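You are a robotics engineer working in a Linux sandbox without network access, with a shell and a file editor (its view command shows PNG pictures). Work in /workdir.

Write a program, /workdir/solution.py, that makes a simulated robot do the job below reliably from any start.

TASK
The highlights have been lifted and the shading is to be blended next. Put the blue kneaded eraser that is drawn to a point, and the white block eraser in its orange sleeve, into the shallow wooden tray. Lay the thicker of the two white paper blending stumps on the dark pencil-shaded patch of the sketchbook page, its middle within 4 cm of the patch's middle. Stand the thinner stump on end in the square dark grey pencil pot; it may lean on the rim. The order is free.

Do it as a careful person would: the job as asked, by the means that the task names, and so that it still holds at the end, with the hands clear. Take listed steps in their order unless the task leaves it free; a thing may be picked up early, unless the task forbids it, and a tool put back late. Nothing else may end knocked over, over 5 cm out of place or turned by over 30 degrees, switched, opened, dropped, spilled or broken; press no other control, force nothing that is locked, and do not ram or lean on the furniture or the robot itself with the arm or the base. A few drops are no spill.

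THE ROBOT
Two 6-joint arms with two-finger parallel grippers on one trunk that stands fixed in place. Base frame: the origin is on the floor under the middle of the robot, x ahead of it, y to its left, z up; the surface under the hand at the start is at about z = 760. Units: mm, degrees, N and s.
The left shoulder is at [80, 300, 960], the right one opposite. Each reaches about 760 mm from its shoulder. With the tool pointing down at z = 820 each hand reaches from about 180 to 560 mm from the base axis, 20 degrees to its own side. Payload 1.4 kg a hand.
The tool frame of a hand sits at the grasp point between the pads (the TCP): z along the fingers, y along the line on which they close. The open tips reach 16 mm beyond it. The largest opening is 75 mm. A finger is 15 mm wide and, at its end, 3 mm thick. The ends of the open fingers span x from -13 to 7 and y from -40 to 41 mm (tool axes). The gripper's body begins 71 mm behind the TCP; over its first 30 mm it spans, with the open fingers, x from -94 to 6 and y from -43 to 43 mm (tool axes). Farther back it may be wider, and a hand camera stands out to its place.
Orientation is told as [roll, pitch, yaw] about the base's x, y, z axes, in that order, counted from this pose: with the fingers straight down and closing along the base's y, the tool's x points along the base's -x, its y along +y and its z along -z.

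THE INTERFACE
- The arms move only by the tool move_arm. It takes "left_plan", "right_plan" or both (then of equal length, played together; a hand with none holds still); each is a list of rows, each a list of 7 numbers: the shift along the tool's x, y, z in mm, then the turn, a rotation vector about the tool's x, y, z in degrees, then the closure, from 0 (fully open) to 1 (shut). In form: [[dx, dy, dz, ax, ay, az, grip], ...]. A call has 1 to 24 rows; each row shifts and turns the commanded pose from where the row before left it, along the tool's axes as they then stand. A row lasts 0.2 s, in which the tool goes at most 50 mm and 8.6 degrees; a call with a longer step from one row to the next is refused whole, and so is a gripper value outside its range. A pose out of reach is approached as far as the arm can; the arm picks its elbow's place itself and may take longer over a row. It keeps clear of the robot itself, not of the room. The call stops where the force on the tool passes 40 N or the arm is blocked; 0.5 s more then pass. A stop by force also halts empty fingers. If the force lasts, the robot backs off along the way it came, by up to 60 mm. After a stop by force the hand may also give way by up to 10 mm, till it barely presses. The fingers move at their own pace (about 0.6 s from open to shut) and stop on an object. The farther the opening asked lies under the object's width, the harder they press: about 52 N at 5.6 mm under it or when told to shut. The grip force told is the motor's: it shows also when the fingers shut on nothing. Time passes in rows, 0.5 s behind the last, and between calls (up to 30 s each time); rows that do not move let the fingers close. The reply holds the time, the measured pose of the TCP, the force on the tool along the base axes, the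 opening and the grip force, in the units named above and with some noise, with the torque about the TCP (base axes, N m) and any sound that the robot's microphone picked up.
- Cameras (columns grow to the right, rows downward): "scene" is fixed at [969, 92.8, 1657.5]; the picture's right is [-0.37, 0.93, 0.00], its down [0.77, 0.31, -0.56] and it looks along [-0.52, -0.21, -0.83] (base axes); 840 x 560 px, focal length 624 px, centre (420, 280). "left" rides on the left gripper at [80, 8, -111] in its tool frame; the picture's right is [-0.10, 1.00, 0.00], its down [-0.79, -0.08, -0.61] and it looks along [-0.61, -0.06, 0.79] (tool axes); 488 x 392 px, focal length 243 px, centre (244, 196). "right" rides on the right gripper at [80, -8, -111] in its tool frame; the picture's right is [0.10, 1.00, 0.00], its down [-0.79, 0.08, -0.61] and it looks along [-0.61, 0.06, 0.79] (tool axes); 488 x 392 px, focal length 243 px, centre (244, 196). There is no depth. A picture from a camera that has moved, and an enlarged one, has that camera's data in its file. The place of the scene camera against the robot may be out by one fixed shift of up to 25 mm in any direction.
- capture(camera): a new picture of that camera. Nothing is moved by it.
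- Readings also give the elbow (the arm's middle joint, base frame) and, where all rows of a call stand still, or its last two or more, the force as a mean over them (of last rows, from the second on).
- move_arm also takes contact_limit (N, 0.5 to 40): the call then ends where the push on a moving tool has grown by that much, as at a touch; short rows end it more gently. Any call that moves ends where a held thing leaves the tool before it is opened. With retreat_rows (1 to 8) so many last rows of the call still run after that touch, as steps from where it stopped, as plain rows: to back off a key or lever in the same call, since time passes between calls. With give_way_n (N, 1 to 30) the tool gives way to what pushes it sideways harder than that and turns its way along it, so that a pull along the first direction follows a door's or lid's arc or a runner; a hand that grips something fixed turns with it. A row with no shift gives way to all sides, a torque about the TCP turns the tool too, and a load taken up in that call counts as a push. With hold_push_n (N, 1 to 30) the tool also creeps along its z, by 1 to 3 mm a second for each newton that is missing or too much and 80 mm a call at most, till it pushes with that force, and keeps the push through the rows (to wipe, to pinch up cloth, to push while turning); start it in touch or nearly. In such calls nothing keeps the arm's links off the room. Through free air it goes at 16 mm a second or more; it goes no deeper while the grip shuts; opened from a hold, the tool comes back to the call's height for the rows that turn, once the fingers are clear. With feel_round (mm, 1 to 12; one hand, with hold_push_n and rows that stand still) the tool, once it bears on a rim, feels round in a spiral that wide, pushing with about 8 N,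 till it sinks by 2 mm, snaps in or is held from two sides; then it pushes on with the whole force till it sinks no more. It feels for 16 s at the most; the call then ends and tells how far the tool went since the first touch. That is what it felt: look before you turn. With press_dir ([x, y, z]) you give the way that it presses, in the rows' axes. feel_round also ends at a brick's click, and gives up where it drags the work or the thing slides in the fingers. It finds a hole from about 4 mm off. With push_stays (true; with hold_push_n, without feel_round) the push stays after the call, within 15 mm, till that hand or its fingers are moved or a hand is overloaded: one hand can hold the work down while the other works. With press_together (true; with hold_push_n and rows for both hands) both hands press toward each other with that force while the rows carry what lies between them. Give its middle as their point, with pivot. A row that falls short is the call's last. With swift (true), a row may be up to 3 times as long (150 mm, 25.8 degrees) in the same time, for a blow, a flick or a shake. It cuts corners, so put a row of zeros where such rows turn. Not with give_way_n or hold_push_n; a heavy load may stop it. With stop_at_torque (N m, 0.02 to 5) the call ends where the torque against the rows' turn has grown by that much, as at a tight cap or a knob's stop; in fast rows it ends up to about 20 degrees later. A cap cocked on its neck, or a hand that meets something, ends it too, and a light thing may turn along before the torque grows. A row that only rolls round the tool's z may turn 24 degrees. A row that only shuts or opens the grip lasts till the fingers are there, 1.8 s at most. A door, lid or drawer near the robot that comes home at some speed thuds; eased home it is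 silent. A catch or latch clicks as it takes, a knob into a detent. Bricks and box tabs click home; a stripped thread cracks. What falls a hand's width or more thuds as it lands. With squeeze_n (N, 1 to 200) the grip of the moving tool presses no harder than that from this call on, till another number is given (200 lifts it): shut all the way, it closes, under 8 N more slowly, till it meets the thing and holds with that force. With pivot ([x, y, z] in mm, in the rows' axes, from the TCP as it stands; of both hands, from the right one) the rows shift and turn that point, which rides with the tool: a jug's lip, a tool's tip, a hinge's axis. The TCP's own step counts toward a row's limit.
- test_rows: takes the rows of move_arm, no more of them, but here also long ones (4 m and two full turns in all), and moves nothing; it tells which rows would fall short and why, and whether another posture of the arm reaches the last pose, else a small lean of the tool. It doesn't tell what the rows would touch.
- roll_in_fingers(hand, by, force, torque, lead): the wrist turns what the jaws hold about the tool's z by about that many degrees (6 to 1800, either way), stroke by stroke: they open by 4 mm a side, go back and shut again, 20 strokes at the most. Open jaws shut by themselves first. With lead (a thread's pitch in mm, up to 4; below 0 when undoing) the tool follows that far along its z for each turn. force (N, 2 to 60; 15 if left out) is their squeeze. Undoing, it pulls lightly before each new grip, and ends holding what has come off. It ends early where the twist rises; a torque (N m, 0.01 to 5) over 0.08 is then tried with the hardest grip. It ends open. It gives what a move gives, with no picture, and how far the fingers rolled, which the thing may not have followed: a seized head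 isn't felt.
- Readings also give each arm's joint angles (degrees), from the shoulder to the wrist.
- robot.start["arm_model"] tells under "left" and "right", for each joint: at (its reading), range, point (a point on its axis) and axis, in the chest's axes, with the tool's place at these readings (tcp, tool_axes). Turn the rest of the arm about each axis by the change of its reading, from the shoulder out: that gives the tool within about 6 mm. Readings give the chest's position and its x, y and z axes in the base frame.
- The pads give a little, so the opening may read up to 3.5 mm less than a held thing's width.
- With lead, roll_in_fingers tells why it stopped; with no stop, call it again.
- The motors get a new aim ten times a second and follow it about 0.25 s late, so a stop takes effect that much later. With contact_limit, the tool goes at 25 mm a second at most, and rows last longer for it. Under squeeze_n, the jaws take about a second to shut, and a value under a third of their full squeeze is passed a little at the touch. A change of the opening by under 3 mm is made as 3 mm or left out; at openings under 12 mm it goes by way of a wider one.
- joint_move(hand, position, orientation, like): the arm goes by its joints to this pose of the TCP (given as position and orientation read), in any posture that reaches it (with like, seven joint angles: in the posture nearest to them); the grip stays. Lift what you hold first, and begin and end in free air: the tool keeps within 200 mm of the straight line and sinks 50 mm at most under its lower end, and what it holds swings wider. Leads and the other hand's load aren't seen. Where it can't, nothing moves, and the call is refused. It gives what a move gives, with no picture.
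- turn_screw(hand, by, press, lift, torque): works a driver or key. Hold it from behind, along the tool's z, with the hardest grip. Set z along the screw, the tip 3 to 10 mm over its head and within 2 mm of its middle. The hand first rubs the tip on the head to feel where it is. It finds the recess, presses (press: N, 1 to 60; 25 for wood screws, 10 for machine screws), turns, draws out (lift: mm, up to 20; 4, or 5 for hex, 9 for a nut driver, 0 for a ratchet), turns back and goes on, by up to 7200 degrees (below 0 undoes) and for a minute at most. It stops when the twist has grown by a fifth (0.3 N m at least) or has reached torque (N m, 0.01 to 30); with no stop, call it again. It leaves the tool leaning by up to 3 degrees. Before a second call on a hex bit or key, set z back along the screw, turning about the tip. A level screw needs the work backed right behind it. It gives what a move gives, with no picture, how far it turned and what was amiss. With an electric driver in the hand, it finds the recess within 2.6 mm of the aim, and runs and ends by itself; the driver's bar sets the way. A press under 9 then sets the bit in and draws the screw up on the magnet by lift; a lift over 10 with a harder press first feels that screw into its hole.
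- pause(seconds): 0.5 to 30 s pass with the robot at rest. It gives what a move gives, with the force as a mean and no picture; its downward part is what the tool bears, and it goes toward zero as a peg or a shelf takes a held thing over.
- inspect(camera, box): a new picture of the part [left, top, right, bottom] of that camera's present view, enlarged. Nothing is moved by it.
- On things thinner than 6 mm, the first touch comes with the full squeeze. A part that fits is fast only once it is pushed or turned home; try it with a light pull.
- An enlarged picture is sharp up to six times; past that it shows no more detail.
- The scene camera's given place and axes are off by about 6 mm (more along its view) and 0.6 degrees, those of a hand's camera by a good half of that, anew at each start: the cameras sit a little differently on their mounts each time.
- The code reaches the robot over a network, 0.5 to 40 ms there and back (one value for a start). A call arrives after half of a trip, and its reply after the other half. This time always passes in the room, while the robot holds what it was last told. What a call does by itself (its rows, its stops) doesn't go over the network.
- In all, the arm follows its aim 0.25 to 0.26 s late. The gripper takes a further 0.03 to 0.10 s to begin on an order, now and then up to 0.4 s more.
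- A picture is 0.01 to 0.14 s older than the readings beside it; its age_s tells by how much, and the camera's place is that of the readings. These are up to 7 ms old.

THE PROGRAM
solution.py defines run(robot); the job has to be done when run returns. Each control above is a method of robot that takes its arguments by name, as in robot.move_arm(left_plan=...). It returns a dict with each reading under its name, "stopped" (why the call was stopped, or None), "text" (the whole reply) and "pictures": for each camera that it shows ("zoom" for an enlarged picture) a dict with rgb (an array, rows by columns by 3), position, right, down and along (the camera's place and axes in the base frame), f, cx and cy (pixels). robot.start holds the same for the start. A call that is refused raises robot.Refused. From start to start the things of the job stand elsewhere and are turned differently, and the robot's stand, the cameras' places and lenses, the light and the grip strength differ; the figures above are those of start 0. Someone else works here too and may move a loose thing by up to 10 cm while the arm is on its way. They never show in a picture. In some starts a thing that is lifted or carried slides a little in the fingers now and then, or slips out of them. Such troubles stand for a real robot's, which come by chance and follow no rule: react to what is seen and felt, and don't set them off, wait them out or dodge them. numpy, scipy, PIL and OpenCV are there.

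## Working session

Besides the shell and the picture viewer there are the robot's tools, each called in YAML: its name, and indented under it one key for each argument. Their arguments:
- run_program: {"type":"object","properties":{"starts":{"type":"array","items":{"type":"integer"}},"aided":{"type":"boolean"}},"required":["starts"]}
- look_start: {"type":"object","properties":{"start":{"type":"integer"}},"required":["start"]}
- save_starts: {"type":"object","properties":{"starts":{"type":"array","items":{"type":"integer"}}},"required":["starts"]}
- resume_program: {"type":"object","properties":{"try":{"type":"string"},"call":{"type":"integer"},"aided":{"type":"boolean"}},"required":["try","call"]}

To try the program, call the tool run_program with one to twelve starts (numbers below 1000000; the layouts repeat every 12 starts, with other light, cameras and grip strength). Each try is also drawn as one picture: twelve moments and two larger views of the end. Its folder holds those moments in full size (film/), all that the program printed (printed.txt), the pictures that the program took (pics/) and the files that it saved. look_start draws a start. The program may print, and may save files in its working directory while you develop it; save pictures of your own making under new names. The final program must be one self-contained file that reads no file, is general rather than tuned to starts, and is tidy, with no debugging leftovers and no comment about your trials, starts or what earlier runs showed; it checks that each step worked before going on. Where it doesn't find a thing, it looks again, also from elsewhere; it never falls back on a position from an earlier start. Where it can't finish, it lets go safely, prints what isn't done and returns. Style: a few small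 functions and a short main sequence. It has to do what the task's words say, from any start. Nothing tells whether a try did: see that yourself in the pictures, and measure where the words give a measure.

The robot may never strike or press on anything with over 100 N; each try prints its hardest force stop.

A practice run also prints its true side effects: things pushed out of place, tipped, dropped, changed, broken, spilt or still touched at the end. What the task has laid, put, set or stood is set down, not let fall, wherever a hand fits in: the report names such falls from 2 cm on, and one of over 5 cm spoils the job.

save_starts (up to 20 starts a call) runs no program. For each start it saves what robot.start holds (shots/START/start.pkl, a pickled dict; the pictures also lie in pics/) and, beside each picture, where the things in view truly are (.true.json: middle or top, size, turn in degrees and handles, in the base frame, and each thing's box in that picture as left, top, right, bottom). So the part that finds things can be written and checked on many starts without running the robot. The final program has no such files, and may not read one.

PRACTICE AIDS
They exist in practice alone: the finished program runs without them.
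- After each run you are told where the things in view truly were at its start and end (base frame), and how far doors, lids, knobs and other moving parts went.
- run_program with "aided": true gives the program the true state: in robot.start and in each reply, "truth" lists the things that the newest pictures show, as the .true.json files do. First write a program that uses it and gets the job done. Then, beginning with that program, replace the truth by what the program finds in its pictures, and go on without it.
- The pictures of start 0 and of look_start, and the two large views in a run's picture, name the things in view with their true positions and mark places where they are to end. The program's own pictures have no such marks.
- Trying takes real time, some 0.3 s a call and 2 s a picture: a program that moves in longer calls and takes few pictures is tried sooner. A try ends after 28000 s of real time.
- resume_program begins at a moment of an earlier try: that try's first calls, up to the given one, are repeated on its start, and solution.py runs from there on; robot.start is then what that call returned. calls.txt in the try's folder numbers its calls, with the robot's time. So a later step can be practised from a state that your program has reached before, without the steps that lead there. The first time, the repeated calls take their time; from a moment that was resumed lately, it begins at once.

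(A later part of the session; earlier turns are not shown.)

```bash
cd /workdir && wc -l parts/* && cat parts/a_head* parts/b_sight*
```

```text
   90 parts/a_head.py
  343 parts/b_sight.py
  100 parts/c_arm.py
  116 parts/d_plan.py
  142 parts/e_hand.py
  121 parts/f_desk.py
  189 parts/g_main.py
   20 parts/x_aided.py
    8 parts/x_collect.py
   60 parts/x_dev.py
   24 parts/x_fake.py
 1213 total
"""Tidy a drawing desk: both erasers into the tray, the thick blending stump onto
the shaded patch, the thin one upright into the pencil pot.

Things are found by fitting their known shapes to pictures: first in the scene
camera, then in the hand's camera as the hand comes near. Heights are found by
touch. Lengths are in mm and angles in degrees, in the base frame.
"""
from collections import namedtuple
from contextlib import suppress
from dataclasses import dataclass, replace
from itertools import product

import cv2
import numpy as np
from scipy.spatial import Delaunay
from scipy.spatial.transform import Rotation

TABLE = 760.0
FLOOR = TABLE + 3  # between the cloth and the page or the tray's bottom
DESK = np.array([500.0, 0.0, TABLE])  # the middle of what the arms can reach
UP = np.array([0.0, 0.0, 1.0])
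TOOL_DOWN = np.diag([-1.0, 1.0, -1.0])

# Length, width and height of the things of the job.
SIZES = {
    "kneaded eraser": (46, 25, 17),
    "block eraser": (58, 22, 13),
    "thick stump": (145, 12, 12),
    "thin stump": (130, 8, 8),
    "tray": (190, 110, 18),
    "pot": (78, 78, 98),
    "patch": (195, 70, 5),
    "headphones": (190, 190, 85),
}
GOALS = {"kneaded eraser": "tray", "block eraser": "tray", "thick stump": "patch", "thin stump": "pot"}


class Setback(Exception):
    """A step did not work; the job goes on from a fresh look."""


@dataclass
class Thing:
    name: str
    xy: np.ndarray
    yaw: float
    score: float = 0.0
    floor: float = FLOOR  # the height of what it lies on

    @property
    def size(self):
        return SIZES[self.name]

    @property
    def axis(self):
        return heading(self.yaw)

    def at(self, z):
        return np.append(self.xy, z)

    def local(self, points):
        """Offsets of points from the middle, along and across the thing."""
        return (np.asarray(points)[..., :2] - self.xy) @ turn(UP * self.yaw)[:2, :2]

    def corners(self, bottom, top):
        half = np.array(self.size[:2]) / 2
        return np.array([self.at(z) + turn(UP * self.yaw) @ [*half * signs, 0]
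                         for z in (bottom, top) for signs in product((-1, 1), repeat=2)])


def turn(vector):
    return Rotation.from_rotvec(vector, degrees=True).as_matrix()


def turn_vector(matrix):
    return Rotation.from_matrix(matrix).as_rotvec(degrees=True)


def heading(yaw):
    return np.array([np.cos(np.radians(yaw)), np.sin(np.radians(yaw)), 0.0])


def norm(vector):
    return np.linalg.norm(vector, axis=-1)


def dot(a, b):
    return np.sum(a * b, axis=-1)


# ---------------------------------------------------------------- reading pictures

Colour = namedtuple("Colour", "light red blue")  # logarithms of blue, of red / green and of blue / red


class View:
    """A picture whose colours can be read at points of the room."""

    def __init__(self, picture, tint):
        self.origin = np.array(picture["position"], "f4")
        right, down, along = (np.array(picture[key]) for key in ("right", "down", "along"))
        self.lens = np.column_stack([picture["f"] * right + picture["cx"] * along,
                                     picture["f"] * down + picture["cy"] * along, along]).astype("f4")
        rgb = cv2.GaussianBlur(picture["rgb"].astype("f4"), (0, 0), 1) / tint
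        red, green, blue = cv2.split(np.log(rgb / np.percentile(rgb[..., 1], 90) + 0.025))
        self.layers = np.array([blue, red - green, blue - red], "f4")
        self.layers[:, [0, -1], :] = self.layers[:, :, [0, -1]] = np.nan

    def pixels(self, points):
        rays = (points.astype("f4") - self.origin) @ self.lens
        return (rays[..., :2] / np.maximum(rays[..., 2:], 1)).astype("i4")

    def hide(self, corners):
        """Blank out a convex body and what lies behind it."""
        mask = cv2.fillConvexPoly(np.zeros(self.layers.shape[1:], "u1"), cv2.convexHull(self.pixels(corners)), 1)
        self.layers[:, cv2.dilate(mask, np.ones((7, 7))) > 0] = np.nan

    def colours(self, points):
        _, rows, columns = self.layers.shape
        column, row = np.moveaxis(self.pixels(points), -1, 0)
        index = row.clip(0, rows - 1) * columns + column.clip(0, columns - 1)
        return Colour(*self.layers.reshape(3, -1).take(index, 1))

    def prober(self, middles, axis, rounded):
        """A reader of colours at offsets (along, across, up) from each of the middles.

        For a rounded thing, across is taken square to the line of sight.
        """
        side = np.cross(self.origin - middles if rounded else UP, axis).reshape(-1, 1, 3)
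        side, middles = (side / norm(side)[..., None]).astype("f4"), middles[:, None].astype("f4")

        def probe(*offsets):
            along, across, up = (np.float32(o).reshape(-1, 1) for o in np.broadcast_arrays(*offsets))
            return self.colours(middles + np.float32(along * axis + up * UP) + across * side)

        return probe


def tint_of(picture):
    """The colour that white paper has in this light."""
    rgb = cv2.blur(picture["rgb"], (5, 5)).reshape(-1, 3).astype("f4")
    rgb = rgb[(rgb.min(1) > 0.6 * rgb.max(1)) & (rgb.max(1) < 250)]
    white = np.median(rgb[rgb.min(1) >= np.percentile(rgb.min(1), 85)], 0)
    return white / white[1]


def matched_tint(picture, scene, tint):
    """The colour of white in another camera, from the grey things that it shows as well as the scene camera."""
    points = square(DESK, 600, 6)
    own, known = View(picture, tint).colours(points), View(scene, tint).colours(points)
    both = np.all([(abs(c.red) < 0.3) & (abs(c.blue) < 0.5) & (c.light > -1.3) for c in (own, known)], 0)
    if both.sum() < 50:
        return tint
    red, blue = np.median((own.red - known.red)[both]), np.median((own.blue - known.blue)[both])
    return tint * np.exp([red, 0, red + blue])


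def ramp(value, none, full):
    """Evidence that grows from 0 to 1 as the value goes from `none` to `full`."""
    return np.clip((value - none) / (full - none), 0, 1)


def within(value, low, high, soft):
    return ramp(np.minimum(value - low, high - value), -soft, soft)


def share(evidence, parts=1):
    """The mean of evidence, multiplied over its parts. What is out of sight counts for a little over half."""
    evidence = np.where(np.isnan(evidence), 0.65, evidence)
    return evidence.reshape(len(evidence), parts, -1).mean(-1).prod(-1)


def grey(colour):
    return within(colour.red, -0.15, 0.22, 0.05) * within(colour.blue, -0.55, 0.25, 0.1)


def pale(colour):
    return grey(colour) * ramp(colour.light, -1.8, -1.4) * ramp(colour.red + colour.blue, 0.14, 0.06)


def dark(colour):
    return within(colour.red, -0.2, 0.3, 0.05) * within(colour.blue, -0.85, 0.3, 0.1) * ramp(colour.light, -0.4, -0.8)


def teal(colour):
    return within(colour.red, -0.42, -0.14, 0.04) * within(colour.blue, 0.07, 0.55, 0.04)


def wood(colour, glare=0.0):
    return within(colour.red, 0.16 - glare / 3, 0.48, 0.04) * within(colour.blue, -1.15, glare - 0.42, 0.08)


def lime(colour):
    return ramp(colour.red, 0, -0.1) * ramp(colour.blue, -0.5, -0.8)


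def cloth(colour):
    return ramp(colour.blue, -1.0, -1.2)


# ---------------------------------------------------------------- how the things look

def oval(length, width, count=20):
    angles = np.linspace(0, 2 * np.pi, count, endpoint=False) - np.pi / 4
    return length / 2 * np.cos(angles), width / 2 * np.sin(angles)


def frame(length, width, count=24):
    along, across = oval(2, 2, count)
    reach = np.maximum(abs(along), abs(across))
    return length / 2 * along / reach, width / 2 * across / reach


def ridge(probe, along, width, up):
    """Evidence of a pale rod: shaded at its sides, and of another tint than what lies beside it."""
    core, evidence, shaded = probe(along, 0, up), 1, 0
    for side in (-1, 1):
        flank, rim, beside = (probe(along, side * (width / 2 + out), up) for out in (-2, 1, 3.5))
        tint = core.blue - beside.blue
        tinted = ramp(tint * np.sign(np.nansum(np.sign(tint), -1, keepdims=True)), 0.01, 0.045)
        lighter = ramp(core.light - rim.light, 0.03, 0.15)
        evidence = evidence * grey(flank) * (0.7 * np.maximum(lighter, tinted) + 0.3 * np.minimum(lighter, tinted))
        shaded = np.maximum(shaded, ramp(core.light - rim.light, 0.08, 0.22))
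    return evidence * shaded * pale(core)


def stump_likeness(probe, length, width, height):
    """A pale rod that ends in slim, darker tips."""
    def slim(along):
        core, sides = probe(along, 0, height / 2), [probe(along, across, height / 2) for across in (-8, 8)]
        return grey(core) * np.minimum(*[np.maximum(ramp(side.light - core.light, 0.02, 0.12),
                                                    ramp(core.blue - side.blue, 0.15, 0.4)) for side in sides])

    ends = np.repeat([-1, 1], 2)
    shaft = ridge(probe, np.linspace(-1, 1, 14) * (length / 2 - 1.6 * width), width, height / 2)
    neck, tip, beyond = (ends * (length / 2 + np.tile(out, 2)) for out in ((-24, -30), (-4, -7), (4, 11)))
    necks, tips = probe(neck, 0, height / 2), probe(tip, 0, height / 2)
    darker = 0.6 * grey(tips) * ramp(necks.light - tips.light, 0.05, 0.3)
    return (share(shaft, 2) * (0.5 + 0.5 * share(np.maximum(slim(tip), darker)))
            * (0.5 + 0.5 * share(1 - np.maximum(slim(beyond), ridge(probe, beyond, width, height / 2)))))


def kneaded_likeness(probe, length, width, height):
    """A teal drop whose point lies along its axis."""
    def drop(out):
        along, across = oval(length + out, width + out)
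        return probe(along, across * (1 - 0.7 * along / (length + out)), height / 2)

    inside = drop(-11)
    strength = share(within(inside.red, -0.38, -0.19, 0.03))
    return share(teal(inside), 4) * share(1 - teal(drop(13)), 2) * (0.6 + 0.4 * strength)


def block_likeness(probe, length, width, height):
    """A white end, an orange sleeve with light lettering, and a white strip. Glare may turn the sleeve grey."""
    end = probe(np.tile([12, 25], 4), np.repeat([-7.5, -3, 3, 7.5], 2), height)
    around = probe(np.tile([17, 34], 4), [-17, -8, -14, -3, 14, 3, 17, 8], height)
    along = np.linspace(-21, 4, 7)
    sleeve, beside = (probe(np.tile(along, 2), np.repeat([-across, across], 7), height) for across in (7.5, 19))
    orange = (ramp(sleeve.red - end.red.mean(-1, keepdims=True), 0.04, 0.12) * ramp(sleeve.red, 0.75, 0.65)
              * ramp(end.blue.mean(-1, keepdims=True) - sleeve.blue, 0.0, 0.15))
    glaring = 0.9 * grey(sleeve) * np.maximum(cloth(beside), wood(beside))
    letters = probe(along, 0, height).light.mean(-1) - sleeve.light.reshape(-1, 2, 7).mean(-1).max(-1)
    strip = grey(probe(-27.5, [-7, 0, 7], height))
    return (share(pale(end)) ** 2 * share(np.fmax(orange, glaring), 2) * (0.5 + 0.5 * share(ramp(letters, 0.03, 0.13)))
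            * (0.6 + 0.4 * share(strip)) * (0.4 + 0.6 * share(ramp(end.light - around.light, 0.05, 0.4))))


def tray_likeness(probe, length, width, height):
    """Wood that ends on all four sides, with no cloth showing inside."""
    def ring(out):
        return probe(*frame(length + out, width + out, 32), height)

    rim = np.nan_to_num(np.fmax(wood(ring(-6), 0.1), wood(ring(-20), 0.1)), nan=0.9)
    outside = np.nan_to_num(1 - wood(ring(15)), nan=0.8)
    inside = np.nan_to_num(1 - cloth(ring(-42)), nan=1)
    return np.sqrt(share(rim * outside * inside, 4) * share(np.fmax(wood(ring(-42), 0.2), wood(ring(-80), 0.2))))


def pot_likeness(probe, length, width, height):
    """A dark grey box with a darker hollow, among things of other colours."""
    rim, hollow = probe(*frame(length - 3, width - 3), height), probe(*frame(length - 16, width - 16), height)
    base = probe(*frame(length - 10, width - 10), 4)
    outside = sum(share(1 - dark(probe(*frame(length + 14, width + 14), up))) for up in (0, height))
    return (share(dark(rim)) * share(dark(base)) * share(dark(hollow))
            * share(ramp(rim.light - hollow.light, 0.03, 0.15)) * np.minimum(1, np.sqrt(outside)))


def patch_likeness(probe, length, width, height):
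    """A dark half oval on the light page, whose straight side, on its left, is the page's edge."""
    angles = np.radians(np.linspace(8, 172, 21))
    inside, outside = (probe((length / 2 + out) * np.cos(angles),
                             width / 2 - np.minimum((width + 10 + out) * np.sin(angles), width + out), height)
                       for out in (-7, 6))
    along = np.linspace(-0.4, 0.4, 9) * length
    straight, edge = probe(along, width / 2 - 7, height), probe(along, width / 2 + 7, height)
    return (share(grey(inside) * pale(outside) * ramp(outside.light - inside.light, 0.1, 0.4), 3)
            * share(grey(straight)) * (0.4 + 0.6 * share(1 - grey(edge))))


def headphones_likeness(probe, length, width, height):
    along, across = np.meshgrid(*[np.linspace(-55, 55, 9)] * 2)
    return ramp(np.nan_to_num(lime(probe(along, across, height / 2))).mean(-1), 0, 0.3)


def cream_rod(probe, along):
    """Evidence of the thin stump in the air, where the cloth's glow tints it."""
    core = probe(along, 0, 0)
    evidence = within(core.red, 0.03, 0.26, 0.04) * within(core.blue, -0.55, 0, 0.05)
    for side in (-1, 1):
        flank, beside = probe(along, 2 * side, 0), probe(along, 7 * side, 0)
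        contrast = np.maximum((core.light - beside.light) / 3, abs(core.blue - beside.blue))
        evidence = evidence * ramp(core.light - flank.light, 0.5, 0.25) * ramp(contrast, 0.04, 0.12)
    return evidence


def foot_likeness(probe):
    shaft = np.linspace(8, 74, 12)
    return (share(cream_rod(probe, shaft), 3) * share(ramp(probe(shaft, 0, 0).light, -2.4, -0.6))
            * (0.2 + 0.8 * share(1 - cream_rod(probe, [0, -4, -8, -12]))))


def stump_middle(probe, length, width, height):
    core, ring = probe(0, 0, height / 2), probe(*oval(width + 3, width + 3, 8), height / 2)
    return pale(core) * ramp(core.light - ring.light, 0.08, 0.16)


# For each thing: its likeness, the least score that counts, a quick test for its middle,
# the step of the search, and the turn after which it looks the same.
Look = namedtuple("Look", "likeness least sieve spacing period")
LOOKS = {
    "kneaded eraser": Look(kneaded_likeness, 0.6, lambda probe, *size: teal(probe(0, 0, 8)), 3, 360),
    "block eraser": Look(block_likeness, 0.68, lambda probe, *size: pale(probe(*oval(36, 36), 13)), 3.5, 360),
    "thick stump": Look(stump_likeness, 0.52, stump_middle, 3, 180),
    "thin stump": Look(stump_likeness, 0.55, stump_middle, 2.5, 180),
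    "tray": Look(tray_likeness, 0.53, lambda probe, *size: wood(probe(*oval(80, 80), 4), 0.2), 7, 180),
    "pot": Look(pot_likeness, 0.45, lambda probe, *size: dark(probe(0, 0, 50)), 6, 90),
    "patch": Look(patch_likeness, 0.42, lambda probe, *size: grey(probe(*oval(50, 50), 5)), 9, 360),
    "headphones": Look(headphones_likeness, 0.4, lambda probe, *size: lime(probe(*oval(70, 70), 40)), 16, 1),
}


def square(middle, reach, spacing):
    offsets = np.arange(-int(reach / spacing), int(reach / spacing) + 1) * spacing
    return middle + np.stack(np.meshgrid(offsets, offsets, 0), -1).reshape(-1, 3)


def table_outline(view):
    """The outline round the table's cloth, drawn out to the far side, where the picture may end early."""
    points = square(DESK, 800, 4)
    side = int(np.sqrt(len(points)))
    seen = np.nan_to_num(cloth(view.colours(points))).reshape(side, side) > 0.5
    seen = cv2.morphologyEx(cv2.medianBlur(seen.astype("u1"), 3), cv2.MORPH_OPEN, np.ones((7, 7)))
    points = points[cv2.dilate(seen, np.ones((5, 5))).ravel() > 0, :2]
    return Delaunay(cv2.convexHull(np.vstack([points, points + [400, 0]]).astype("f4"))[:, 0])


def best_fits(view, name, middles, yaws):
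    scores = np.array([LOOKS[name].likeness(view.prober(middles, heading(yaw), "stump" in name), *SIZES[name]) for yaw in yaws])
    return scores.max(0), yaws[scores.argmax(0)]


def find(view, name, middle, reach, count=1, outline=None, yaw=None):
    """The places near a point on a level surface that look most like the thing, the best first."""
    _, _, sieve, spacing, period = LOOKS[name]
    length, width, height = SIZES[name]
    turn_step = min(15, 208 * spacing / length)
    middles = square(middle, reach, spacing)
    if outline is not None:
        middles = middles[outline.find_simplex(middles[:, :2]) >= 0]
    middles = middles[(sieve(view.prober(middles, heading(0), False), *SIZES[name]) > 0.3).any(-1)]
    if not len(middles):
        return []
    yaws = np.arange(0, period, turn_step) if yaw is None else yaw + np.arange(-4, 5) * min(turn_step, 5)
    scores, yaws = best_fits(view, name, middles, yaws)
    found = []
    for _ in range(count + 2):
        best = scores.argmax()
        near = square(middles[best], max(8, 1.5 * spacing), spacing / 4)
        fine, fine_yaws = best_fits(view, name, near, yaws[best] + np.linspace(-1, 1, 9) * turn_step)
        top = fine >= 0.97 * fine.max()
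        found.append(Thing(name, near[top, :2].mean(0), fine_yaws[top].mean(), fine.max(), middle[2]))
        scores[(abs(found[-1].local(middles)) < [length / 2 + 20, width / 2 + 8]).all(-1)] = 0
    return sorted(found, key=lambda thing: -thing.score)[:count]


def sight(view, thing, reach, lenience=1.0, aligned=False):
    """The thing as a view shows it near where it is thought to be (if `aligned`, turned much as thought), or None."""
    look = LOOKS[thing.name]
    for seen in find(view, thing.name, thing.at(thing.floor), reach, yaw=thing.yaw if aligned else None):
        if seen.score > look.least * lenience:
            return replace(seen, yaw=thing.yaw + (seen.yaw - thing.yaw + look.period / 2) % look.period - look.period / 2)
    return None


def recognise(view, known):
    """The thing close to its known place. A hand's camera is not quite where it is read, so the height is fitted too."""
    def belief(seen):
        return seen.score * np.exp(-((seen.floor - FLOOR) / 40) ** 2 - (norm(seen.xy - known.xy) / 70) ** 2)

    fits = [sight(view, replace(known, floor=FLOOR + lift), 45, 0.7, True) for lift in range(-24, 25, 8)]
    return max(filter(None, fits), key=belief, default=None)


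def foot_error(view, foot, axis):
    """How far, across the line of sight, a held stump's lower end is from where it is reckoned to be."""
    line = (foot - view.origin) / norm(foot - view.origin)
    feet = square(foot, 60, 2)
    scores = np.max([foot_likeness(view.prober(feet, turn(line * tilt) @ axis, True)) for tilt in range(-28, 29, 4)], 0)
    scores = scores * (1 - 0.5 * (norm(feet - foot) / 70) ** 2)
    if scores.max() < 0.3:
        return None
    error = feet[(scores > 0.9 * scores.max()) & (norm(feet - feet[scores.argmax()]) < 15)].mean(0) - foot
    return error - dot(error, line) * line


def pot_is_filled(view, pot):
    """Whether a piece of a stump shows in the pot's mouth or over its rim."""
    def in_mouth(probe):
        core, sides = probe([-4, 0, 4], 0, 0), [probe([-4, 0, 4], across, 0) for across in (-8, 8)]
        return share(grey(core) * ramp(core.light - np.maximum(sides[0].light, sides[1].light), 0.3, 0.6))

    def over_rim(probe):
        along = np.linspace(2, 20, 7)
        return share(cream_rod(probe, along) * ramp(probe(along, 0, 0).light, -2.6, -2.2))

    spots = square(pot.at(TABLE + pot.size[2]), 55, 1.5)
    inset = pot.size[0] / 2 - abs(pot.local(spots)).max(-1)
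    leans = [turn(heading(yaw) * 18) @ UP for yaw in range(0, 360, 30)]
    return (max(in_mouth(view.prober(spots[inset > 9], heading(yaw), True)).max() for yaw in range(0, 180, 15)) > 0.8
            or max(over_rim(view.prober(spots[(inset > 2) & (inset < 12)], lean, True)).max() for lean in leans) > 0.8)
```

```bash
cd /workdir && cat parts/c_arm* parts/d_plan* parts/e_hand*
```

```text
# ---------------------------------------------------------------- the arm's geometry

ARM_FOOT = np.array([60.0, 300.0, 960.0])  # of the left arm; the right one mirrors it
SHOULDER, UPPER_ARM, FOREARM, WRIST = 20.0, 263.9, 252.3, 73.9
FOREARM_KINK = 13.8
TCP_FROM_WRIST = np.array([44.0, 0.0, 166.5])
JOINT_LOW = np.array([-110.0, -60.0, 28.0, -88.0, 2.0, -118.0])
JOINT_HIGH = np.array([110.0, 118.0, 165.0, 88.0, 178.0, 118.0])
TRUNK_FRONT, TRUNK_TOP = 145.0, 860.0
MIRROR = {"left": np.array([1, 1, 1]), "right": np.array([1, -1, 1])}
FINGERTIP = np.array([-2.0, 0.0, 16.0])


def joints_for(side, position, axes):
    """The six joint angles for tool poses (arrays of them, too); NaN out of reach."""
    x, z = axes[..., 0] * MIRROR[side], axes[..., 2] * MIRROR[side]
    wrist = (position - axes @ TCP_FROM_WRIST) * MIRROR[side] - ARM_FOOT
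    radius = norm(wrist[..., :2])
    out = wrist * [1, 1, 0] / radius[..., None]
    swing = np.arcsin(np.clip(dot(z, np.cross(UP, out)), -1, 1))
    pitch = np.arctan2(dot(z, out), z[..., 2]) % (2 * np.pi)
    hinge = np.sin(pitch)[..., None] * UP - np.cos(pitch)[..., None] * out
    roll = np.arctan2(dot(x, np.cross(z, hinge)), -dot(x, hinge))
    r, h = radius - SHOULDER - WRIST * np.sin(pitch), wrist[..., 2] - WRIST * np.cos(pitch)
    cosine = (r * r + h * h - UPPER_ARM**2 - FOREARM**2) / (2 * UPPER_ARM * FOREARM)
    bend = np.arccos(np.where(abs(cosine) <= 1, cosine, np.nan))
    lift = np.arctan2(r, h) - np.arctan2(FOREARM * np.sin(bend), UPPER_ARM + FOREARM * np.cos(bend))
    angles = [-np.arctan2(out[..., 1], out[..., 0]), lift, bend, pitch - lift - bend, swing, roll]
    return np.degrees(np.stack(angles, -1)) + [0, 0, FOREARM_KINK, -FOREARM_KINK, 90, 0]


def pose_for(side, joints):
    """The tool's position and axes at six joint angles."""
    out = heading(-joints[0])
    slopes = np.radians(np.cumsum(joints[1:4]) - [0, FOREARM_KINK, 0])
    upper, fore, link = (np.sin(s) * out + np.cos(s) * UP for s in slopes)
    hinge = np.cross(link, np.cross(UP, out))
    z = turn(hinge * (joints[4] - 90)) @ link
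    x = turn(-z * joints[5]) @ -hinge
    wrist = ARM_FOOT + SHOULDER * out + UPPER_ARM * upper + FOREARM * fore + WRIST * link
    x, z, wrist = x * MIRROR[side], z * MIRROR[side], wrist * MIRROR[side]
    axes = np.column_stack([x, np.cross(z, x), z])
    return wrist + axes @ TCP_FROM_WRIST, axes


def joint_room(side, position, axes):
    """Degrees left to the nearest joint limit, where 1.5 mm of reach count as one; negative where there are none."""
    joints = joints_for(side, position, axes)
    span, longest = ((UPPER_ARM + FOREARM) * np.cos(np.radians(elbow - FOREARM_KINK) / 2)
                     for elbow in (joints[..., 2], JOINT_LOW[2]))
    room = np.minimum(joints - JOINT_LOW, JOINT_HIGH - joints).min(-1)
    return np.nan_to_num(np.minimum(room, (longest - span) / 1.5), nan=-99)


def hull(gap):
    """Points on the outside of the hand in tool axes: (fingers, everything behind them)."""
    fingers = [(x, s * (gap / 2 + 3 + 0.25 * (16 - z)), z)
               for z, back in ((16, -9), (0, -25), (-16, -42), (-33, -60))
               for x in np.linspace(back, 5, 3) for s in (-1, 1)]
    wide = max(45, gap / 2 + 25)
    body = list(product(np.linspace(-94, 6, 5), (-wide, 0, wide), (-52, -90)))
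    wrist = list(product((-76, -44, -12), (-32, 32), (-125, -165, -200)))
    camera = list(product((45, 70, 96), (-20, 20), (-110, -135)))
    return np.array(fingers), np.array(body + wrist + camera, float)


def silhouette(gap):
    """The corners, in tool axes, of what the hand hides from its own camera: two fingers and the body."""
    finger = ((5, 16, 2), (-9, 16, 2), (5, -30, 13), (-60, -33, 8), (5, -52, 24), (-90, -52, 24))
    fingers = [[(x, side * (gap / 2 + out), z) for x, z, thickness in finger for out in (0, thickness)] for side in (-1, 1)]
    return [np.array(part) for part in (*fingers, list(product((-94, 6), (-50, 50), (-55, -100))))]


def distance_to(thing, points):
    """How far points lie from a thing; of the tray only the rim counts."""
    beyond = abs(thing.local(points)) - np.array(thing.size[:2]) / 2
    aside = norm(np.maximum(beyond, 0)) + np.minimum(beyond.max(-1), 0)
    aside = abs(aside) if thing.name == "tray" else aside
    above = points[..., 2] - TABLE - thing.size[2]
    return np.hypot(np.maximum(aside, 0), np.maximum(above, 0)) + np.minimum(np.maximum(aside, above), 0)


def crowding(room):
    """A cost for the room, in mm, that is left to the nearest obstacle."""
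    return 3 * np.clip(1 - room / 30, 0, 1) ** 2


def strain(side, position, axes, gap, obstacles):
    """A cost for tool poses that grows near joint limits, obstacles and the trunk."""
    fingers, body = (position[..., None, :] + part @ np.swapaxes(axes, -1, -2) for part in hull(gap))
    off_trunk = np.maximum(body[..., 0] - TRUNK_FRONT, body[..., 2] - TRUNK_TOP)
    room = np.minimum(body[..., 2] - TABLE - 15, off_trunk - 10).min(-1)
    for thing in obstacles:
        room = np.minimum(room, distance_to(thing, body).min(-1))
        room = np.minimum(room, distance_to(thing, fingers).min(-1) + 6)
    slack = joint_room(side, position, axes)
    cost = crowding(room) + 2 * np.clip(1 - slack / 20, 0, 1) ** 2
    return np.where((room > 4) & (slack > 3), cost, np.inf)


# ---------------------------------------------------------------- choosing how to grip and set down

GRIP_SHIFTS = {"kneaded eraser": (-4,), "block eraser": (0, -10, 10),
               "thick stump": (0, -20, 20, -38, 38, -50, 50), "thin stump": (0, -20, 20, -42, 42)}
SPARE_GAP = 24.0  # the fingers come down this much wider than the thing
LOOK_HEIGHT = 105.0
CARRY_HEIGHT = 50.0
POT_APPROACH = 150.0  # the stump's foot starts this far above the pot's floor


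@dataclass
class Grip:
    """A way to take a lying thing from above, closing across it."""
    side: str
    shift: float  # of the fingertips along the thing, from its middle
    flip: float   # 0: the camera is on the side that the thing's axis points to; 180: opposite
    lean: float   # along the thing, fingertips away from the camera
    roll: float   # about the thing

    def pose(self, thing):
        """The tool's pose with the lower fingertip on the floor under the thing."""
        axes = (turn(UP * (thing.yaw + self.flip + 180)) @ turn([self.roll, 0, 0])
                @ turn([0, -self.lean, 0]) @ TOOL_DOWN)
        half_gap = (thing.size[1] + SPARE_GAP) / 2
        tips = thing.at(thing.floor + 7 * abs(axes[2, 0]) + half_gap * abs(axes[2, 1])) + self.shift * thing.axis
        return tips - axes @ FINGERTIP, axes

    def look_pose(self, thing):
        """A pose above, from which the hand's camera sees the whole thing."""
        position, axes = replace(self, shift=self.shift / 3).pose(thing)
        back = -axes[:, 2] if self.lean > 0 else UP
        return position + LOOK_HEIGHT * back, axes


def held_at(position, axes, thing):
    """A lying thing's middle and axes, told in the frame of the tool that grips it."""
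    return (thing.at(thing.floor + thing.size[2] / 2) - position) @ axes, axes.T @ turn(UP * thing.yaw)


def lying_places(thing, spots, obstacles):
    """Middles, axes and costs for a thing that lies at one of the spots (xy, yaw, cost)."""
    xy, yaws, costs = map(np.array, zip(*spots))
    middles = np.column_stack([xy, np.full(len(xy), FLOOR + thing.size[2] / 2)])
    frames = turn(np.outer(yaws, UP))
    points = middles[:, None] + np.linspace(-0.5, 0.5, 7)[:, None] * thing.size[0] * frames[:, None, :, 0]
    return middles, frames, costs + sum(crowding(distance_to(other, points).min(-1)) for other in obstacles)


def goal_places(thing, goal, obstacles):
    """Places on the patch's middle or in either half of the tray, best along it."""
    alongs, askew = ((0,), 2.0) if goal.name == "patch" else ((-38, 38), 0.3)
    return lying_places(thing, [(goal.xy + along * goal.axis[:2], goal.yaw + spin, askew * np.sin(np.radians(spin)) ** 2)
                                for along, spin in product(alongs, range(0, 360, 15))], obstacles)


def standing_places(thing, pot, eye):
    """Places for a stump on either end in the pot, and not seen end on by the scene camera.

    It leans into a corner from close by, so that its foot does not skid when it is let go.
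    """
    line = (eye - pot.at(TABLE + 100)) / norm(eye - pot.at(TABLE + 100))
    places = []
    for corner, (tilt, offset, cost) in product(pot.yaw + np.arange(45, 360, 90), ((12, 13, 0.0), (16, 9, 0.8))):
        lean = turn(heading(corner + 90) * tilt)
        cost += 1.5 * ramp(norm(np.cross(line, lean @ UP)), 0.4, 0.1)
        foot = pot.at(FLOOR + 4) + offset * heading(corner)
        places += [(foot + lean @ UP * thing.size[0] / 2, lean @ turn(UP * spin) @ turn([0, end, 0]), cost)
                   for end, spin in product((90, -90), range(0, 360, 10))]
    return tuple(map(np.array, zip(*places)))


def best_place(side, held, places, rise, obstacles, like=None):
    """The cheapest tool pose that puts the held thing in one of the places: (cost, position, axes)."""
    middles, frames, costs = places
    axes = frames @ held[1].T
    positions = middles - axes @ held[0]
    able = joint_room(side, positions, axes) > 3
    if able.any():
        positions, axes = positions[able], axes[able]
        costs = (costs[able] + strain(side, positions, axes, 30, obstacles)
                 + 0.5 * strain(side, positions + rise * UP, axes, 30, obstacles))
        if like is not None:
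            costs += norm(turn_vector(like.T @ axes)) / 300
        best = np.argmin(costs)
        if np.isfinite(costs[best]):
            return costs[best], positions[best], axes[best]
    return np.inf, None, None


def choose_grip(thing, places, rise, obstacles, failed=(), anywhere=False):
    """The grip, of either hand, that best serves taking the thing and setting it down: (cost, grip).

    Grips like those that have failed cost more. With `anywhere`, the thing counts as lying wherever it is easy to take.
    """
    leans = (0, 10, -10, 20, 30, 40, 46) + ((-18, -25) if thing.name == "thin stump" else ())
    gap = thing.size[1] + SPARE_GAP
    ranked = []
    for values in product(MIRROR, GRIP_SHIFTS[thing.name], (0, 180), leans, (0, -6, 6, -12, 12)):
        grip = Grip(*values)
        cost = (grip.lean / 30) ** 2 + (grip.roll / 7) ** 2 + (grip.shift / 45) ** 2
        cost += 0.5 * sum((other.side, other.flip, other.lean) == (grip.side, grip.flip, grip.lean) for other in failed)
        if not anywhere:
            position, axes = grip.pose(thing)
            stations = np.array([position, position + CARRY_HEIGHT * UP, grip.look_pose(thing)[0]])
            cost += strain(grip.side, stations, axes[None], gap, obstacles) @ [1, 0.25, 0.25]
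        ranked.append((cost, grip))
    best_cost, best = np.inf, None
    for cost, grip in sorted(ranked, key=lambda entry: entry[0]):
        if cost >= best_cost:
            break
        cost += best_place(grip.side, held_at(*grip.pose(thing), thing), places, rise, obstacles)[0]
        if cost < best_cost:
            best_cost, best = cost, grip
    return best_cost, best


# ---------------------------------------------------------------- moving a hand

OPEN_GAP = 75.0
FRICTION_LAG = np.array([0.12, 0.6, 0.25, 0.25, 0.15, 0.2])  # degrees that each joint trails its aim
TOUCH_RANGE = 32.0  # how far from the reckoned height a surface may be felt
PARK_JOINTS = np.array([-66.0, 20.0, 80.0, 70.0, 90.0, 0.0])

Load = namedtuple("Load", "held points source")  # how a thing sits in the hand, and the pose that took it


class Hand:
    """One arm. Its joints are soft, so it keeps the commanded pose (aim) beside the one it reads."""

    def __init__(self, robot, side, tint):
        self.robot, self.side, self.tint = robot, side, tint
        self.closure = 0.0
        self.load = None
        self.note(robot.start)
        self.aim = self.position, self.axes

    def note(self, reply):
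        self.position = np.array(reply[f"{self.side}_position"])
        angles = reply[f"{self.side}_orientation"]
        self.axes = Rotation.from_euler("xyz", angles, degrees=True).as_matrix() @ TOOL_DOWN
        self.joints = np.delete(reply[f"{self.side}_joint angles"], 2)
        self.gap = reply[f"{self.side}_finger_gap"]

    def view(self):
        view = View(self.robot.capture(camera=self.side)["pictures"][self.side], self.tint)
        for part in silhouette(self.gap):
            view.hide(self.position + part @ self.axes.T)
        return view

    def play(self, rows, **options):
        for first in range(0, len(rows), 24):
            plan = [[*map(float, row), self.closure] for row in rows[first:first + 24]]
            try:
                reply = self.robot.move_arm(**{f"{self.side}_plan": plan}, **options)
            except self.robot.Refused as refusal:
                reply = {**self.robot.pause(seconds=0.5), "stopped": str(refusal)}
            self.note(reply)
            if reply["stopped"] or (self.load and self.gap < 2):
                self.aim = self.position, self.axes
                raise Setback(reply["stopped"] or "it slipped from the fingers")

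    def follow(self, poses, stride=30.0):
        """Go through the poses in straight lines, by at most `stride` mm a row."""
        rows = []
        for position, axes in poses:
            shift, spin = position - self.aim[0], turn_vector(self.aim[1].T @ axes)
            count = int(max(1, np.ceil(norm(shift) / stride), np.ceil(norm(spin) / 8)))
            rows += [[*shift @ self.aim[1] @ turn(spin * i / count) / count, *spin / count] for i in range(count)]
            self.aim = position, axes
        self.play(rows)

    def set_gap(self, gap, **options):
        self.closure = float(np.clip(1 - gap / OPEN_GAP, 0, 1))
        self.play([np.zeros(6)] * 4, **options)

    def shut(self):
        """Close till the fingers stand still, which takes a while with a light squeeze."""
        gap = np.inf
        while gap - self.gap > 1:
            gap = self.gap
            self.set_gap(0)

    def travel(self, position, axes, obstacles=()):
        """Swing to a pose by the joints, high when empty and low over the table when laden."""
        start, goal = self.joints, joints_for(self.side, position, axes)
        if np.isnan(goal).any():
            raise Setback("a pose is out of reach")
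        points = np.vstack([*hull(self.gap), *(self.load.points if self.load else ())])
        lowest = TABLE + (40 if self.load else 150)
        margins = [(other, 45 if other.size[2] > 50 else 20) for other in obstacles]
        poses = []
        for joints in np.linspace(start, goal, 2 + int(abs(goal - start).max() / 4)):
            for _ in range(90):
                pose = pose_for(self.side, joints)
                placed = pose[0] + points @ pose[1].T
                if placed[:, 2].min() > lowest and all(distance_to(o, placed).min() > margin for o, margin in margins):
                    break
                joints[1] -= 0.5
            poses.append(pose)
        self.follow(poses + [(position, axes)], 45.0)

    def reach(self, position, axes, stride=10.0):
        """Go to a pose close by, leading each joint by what its friction holds it back."""
        goal, lead = joints_for(self.side, position, axes), joints_for(self.side, *self.aim) - self.joints
        if np.isnan(goal).any():
            raise Setback("a pose is out of reach")
        way = np.sign(goal - self.joints) * (abs(goal - self.joints) > 0.1)
        lead = np.nan_to_num(lead)
        lead = np.where(way == 0, lead, way * np.maximum(way * lead, FRICTION_LAG))
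        self.follow([pose_for(self.side, goal + lead)], stride)

    def lower_to(self, position, axes):
        """Come down to a pose in free air, the last bit in a move of its own."""
        if self.position[2] > position[2] + 15 or norm((position - self.position)[:2]) > 4:
            self.reach(position + 8 * UP, axes)
        self.reach(position, axes)

    def touch_down(self, position, axes):
        """Sink towards a pose, and past it if need be, till the hand stops following; then stop pressing."""
        heights = [self.position[2]]
        while len(heights) < 3 or heights[-3] - heights[-1] > 1.5:
            if heights[-1] < position[2] - TOUCH_RANGE:
                raise Setback("the hand felt nothing under it")
            self.reach(np.append(position[:2], heights[-1] - 3.5), axes)
            heights.append(self.position[2])
        lead = np.nan_to_num(joints_for(self.side, *self.aim) - self.joints)
        self.follow([pose_for(self.side, self.joints + np.clip(lead, -FRICTION_LAG, FRICTION_LAG))])
        if heights[-1] > position[2] + TOUCH_RANGE:
            raise Setback("the hand met something on its way down")

    def rise(self, height):
        """Go straight up as far as the arm can, and from there on back towards the robot as well."""
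        inward = -heading(-self.joints[0]) * MIRROR[self.side]
        for slant in (0.0, 0.3, 0.6, 1.0):
            position = self.position + height * (UP + slant * inward)
            if joint_room(self.side, position, self.axes) > -2:
                break
        self.reach(position, self.axes)

    def let_go(self):
        """Open slowly, so that nothing is flicked or rolled, and lift the hand clear."""
        self.load, gap = None, self.gap
        self.set_gap(gap + 8)
        self.set_gap(max(gap, 6) + 21)
        self.rise(110)

    def set_down(self, position, axes, obstacles):
        self.travel(position + CARRY_HEIGHT * UP, axes, obstacles)
        self.lower_to(position + 28 * UP, axes)
        self.touch_down(position, axes)
        self.let_go()

    def park(self):
        self.closure = 0.0
        if abs(self.joints - PARK_JOINTS).max() > 8:
            self.travel(*pose_for(self.side, PARK_JOINTS))
```

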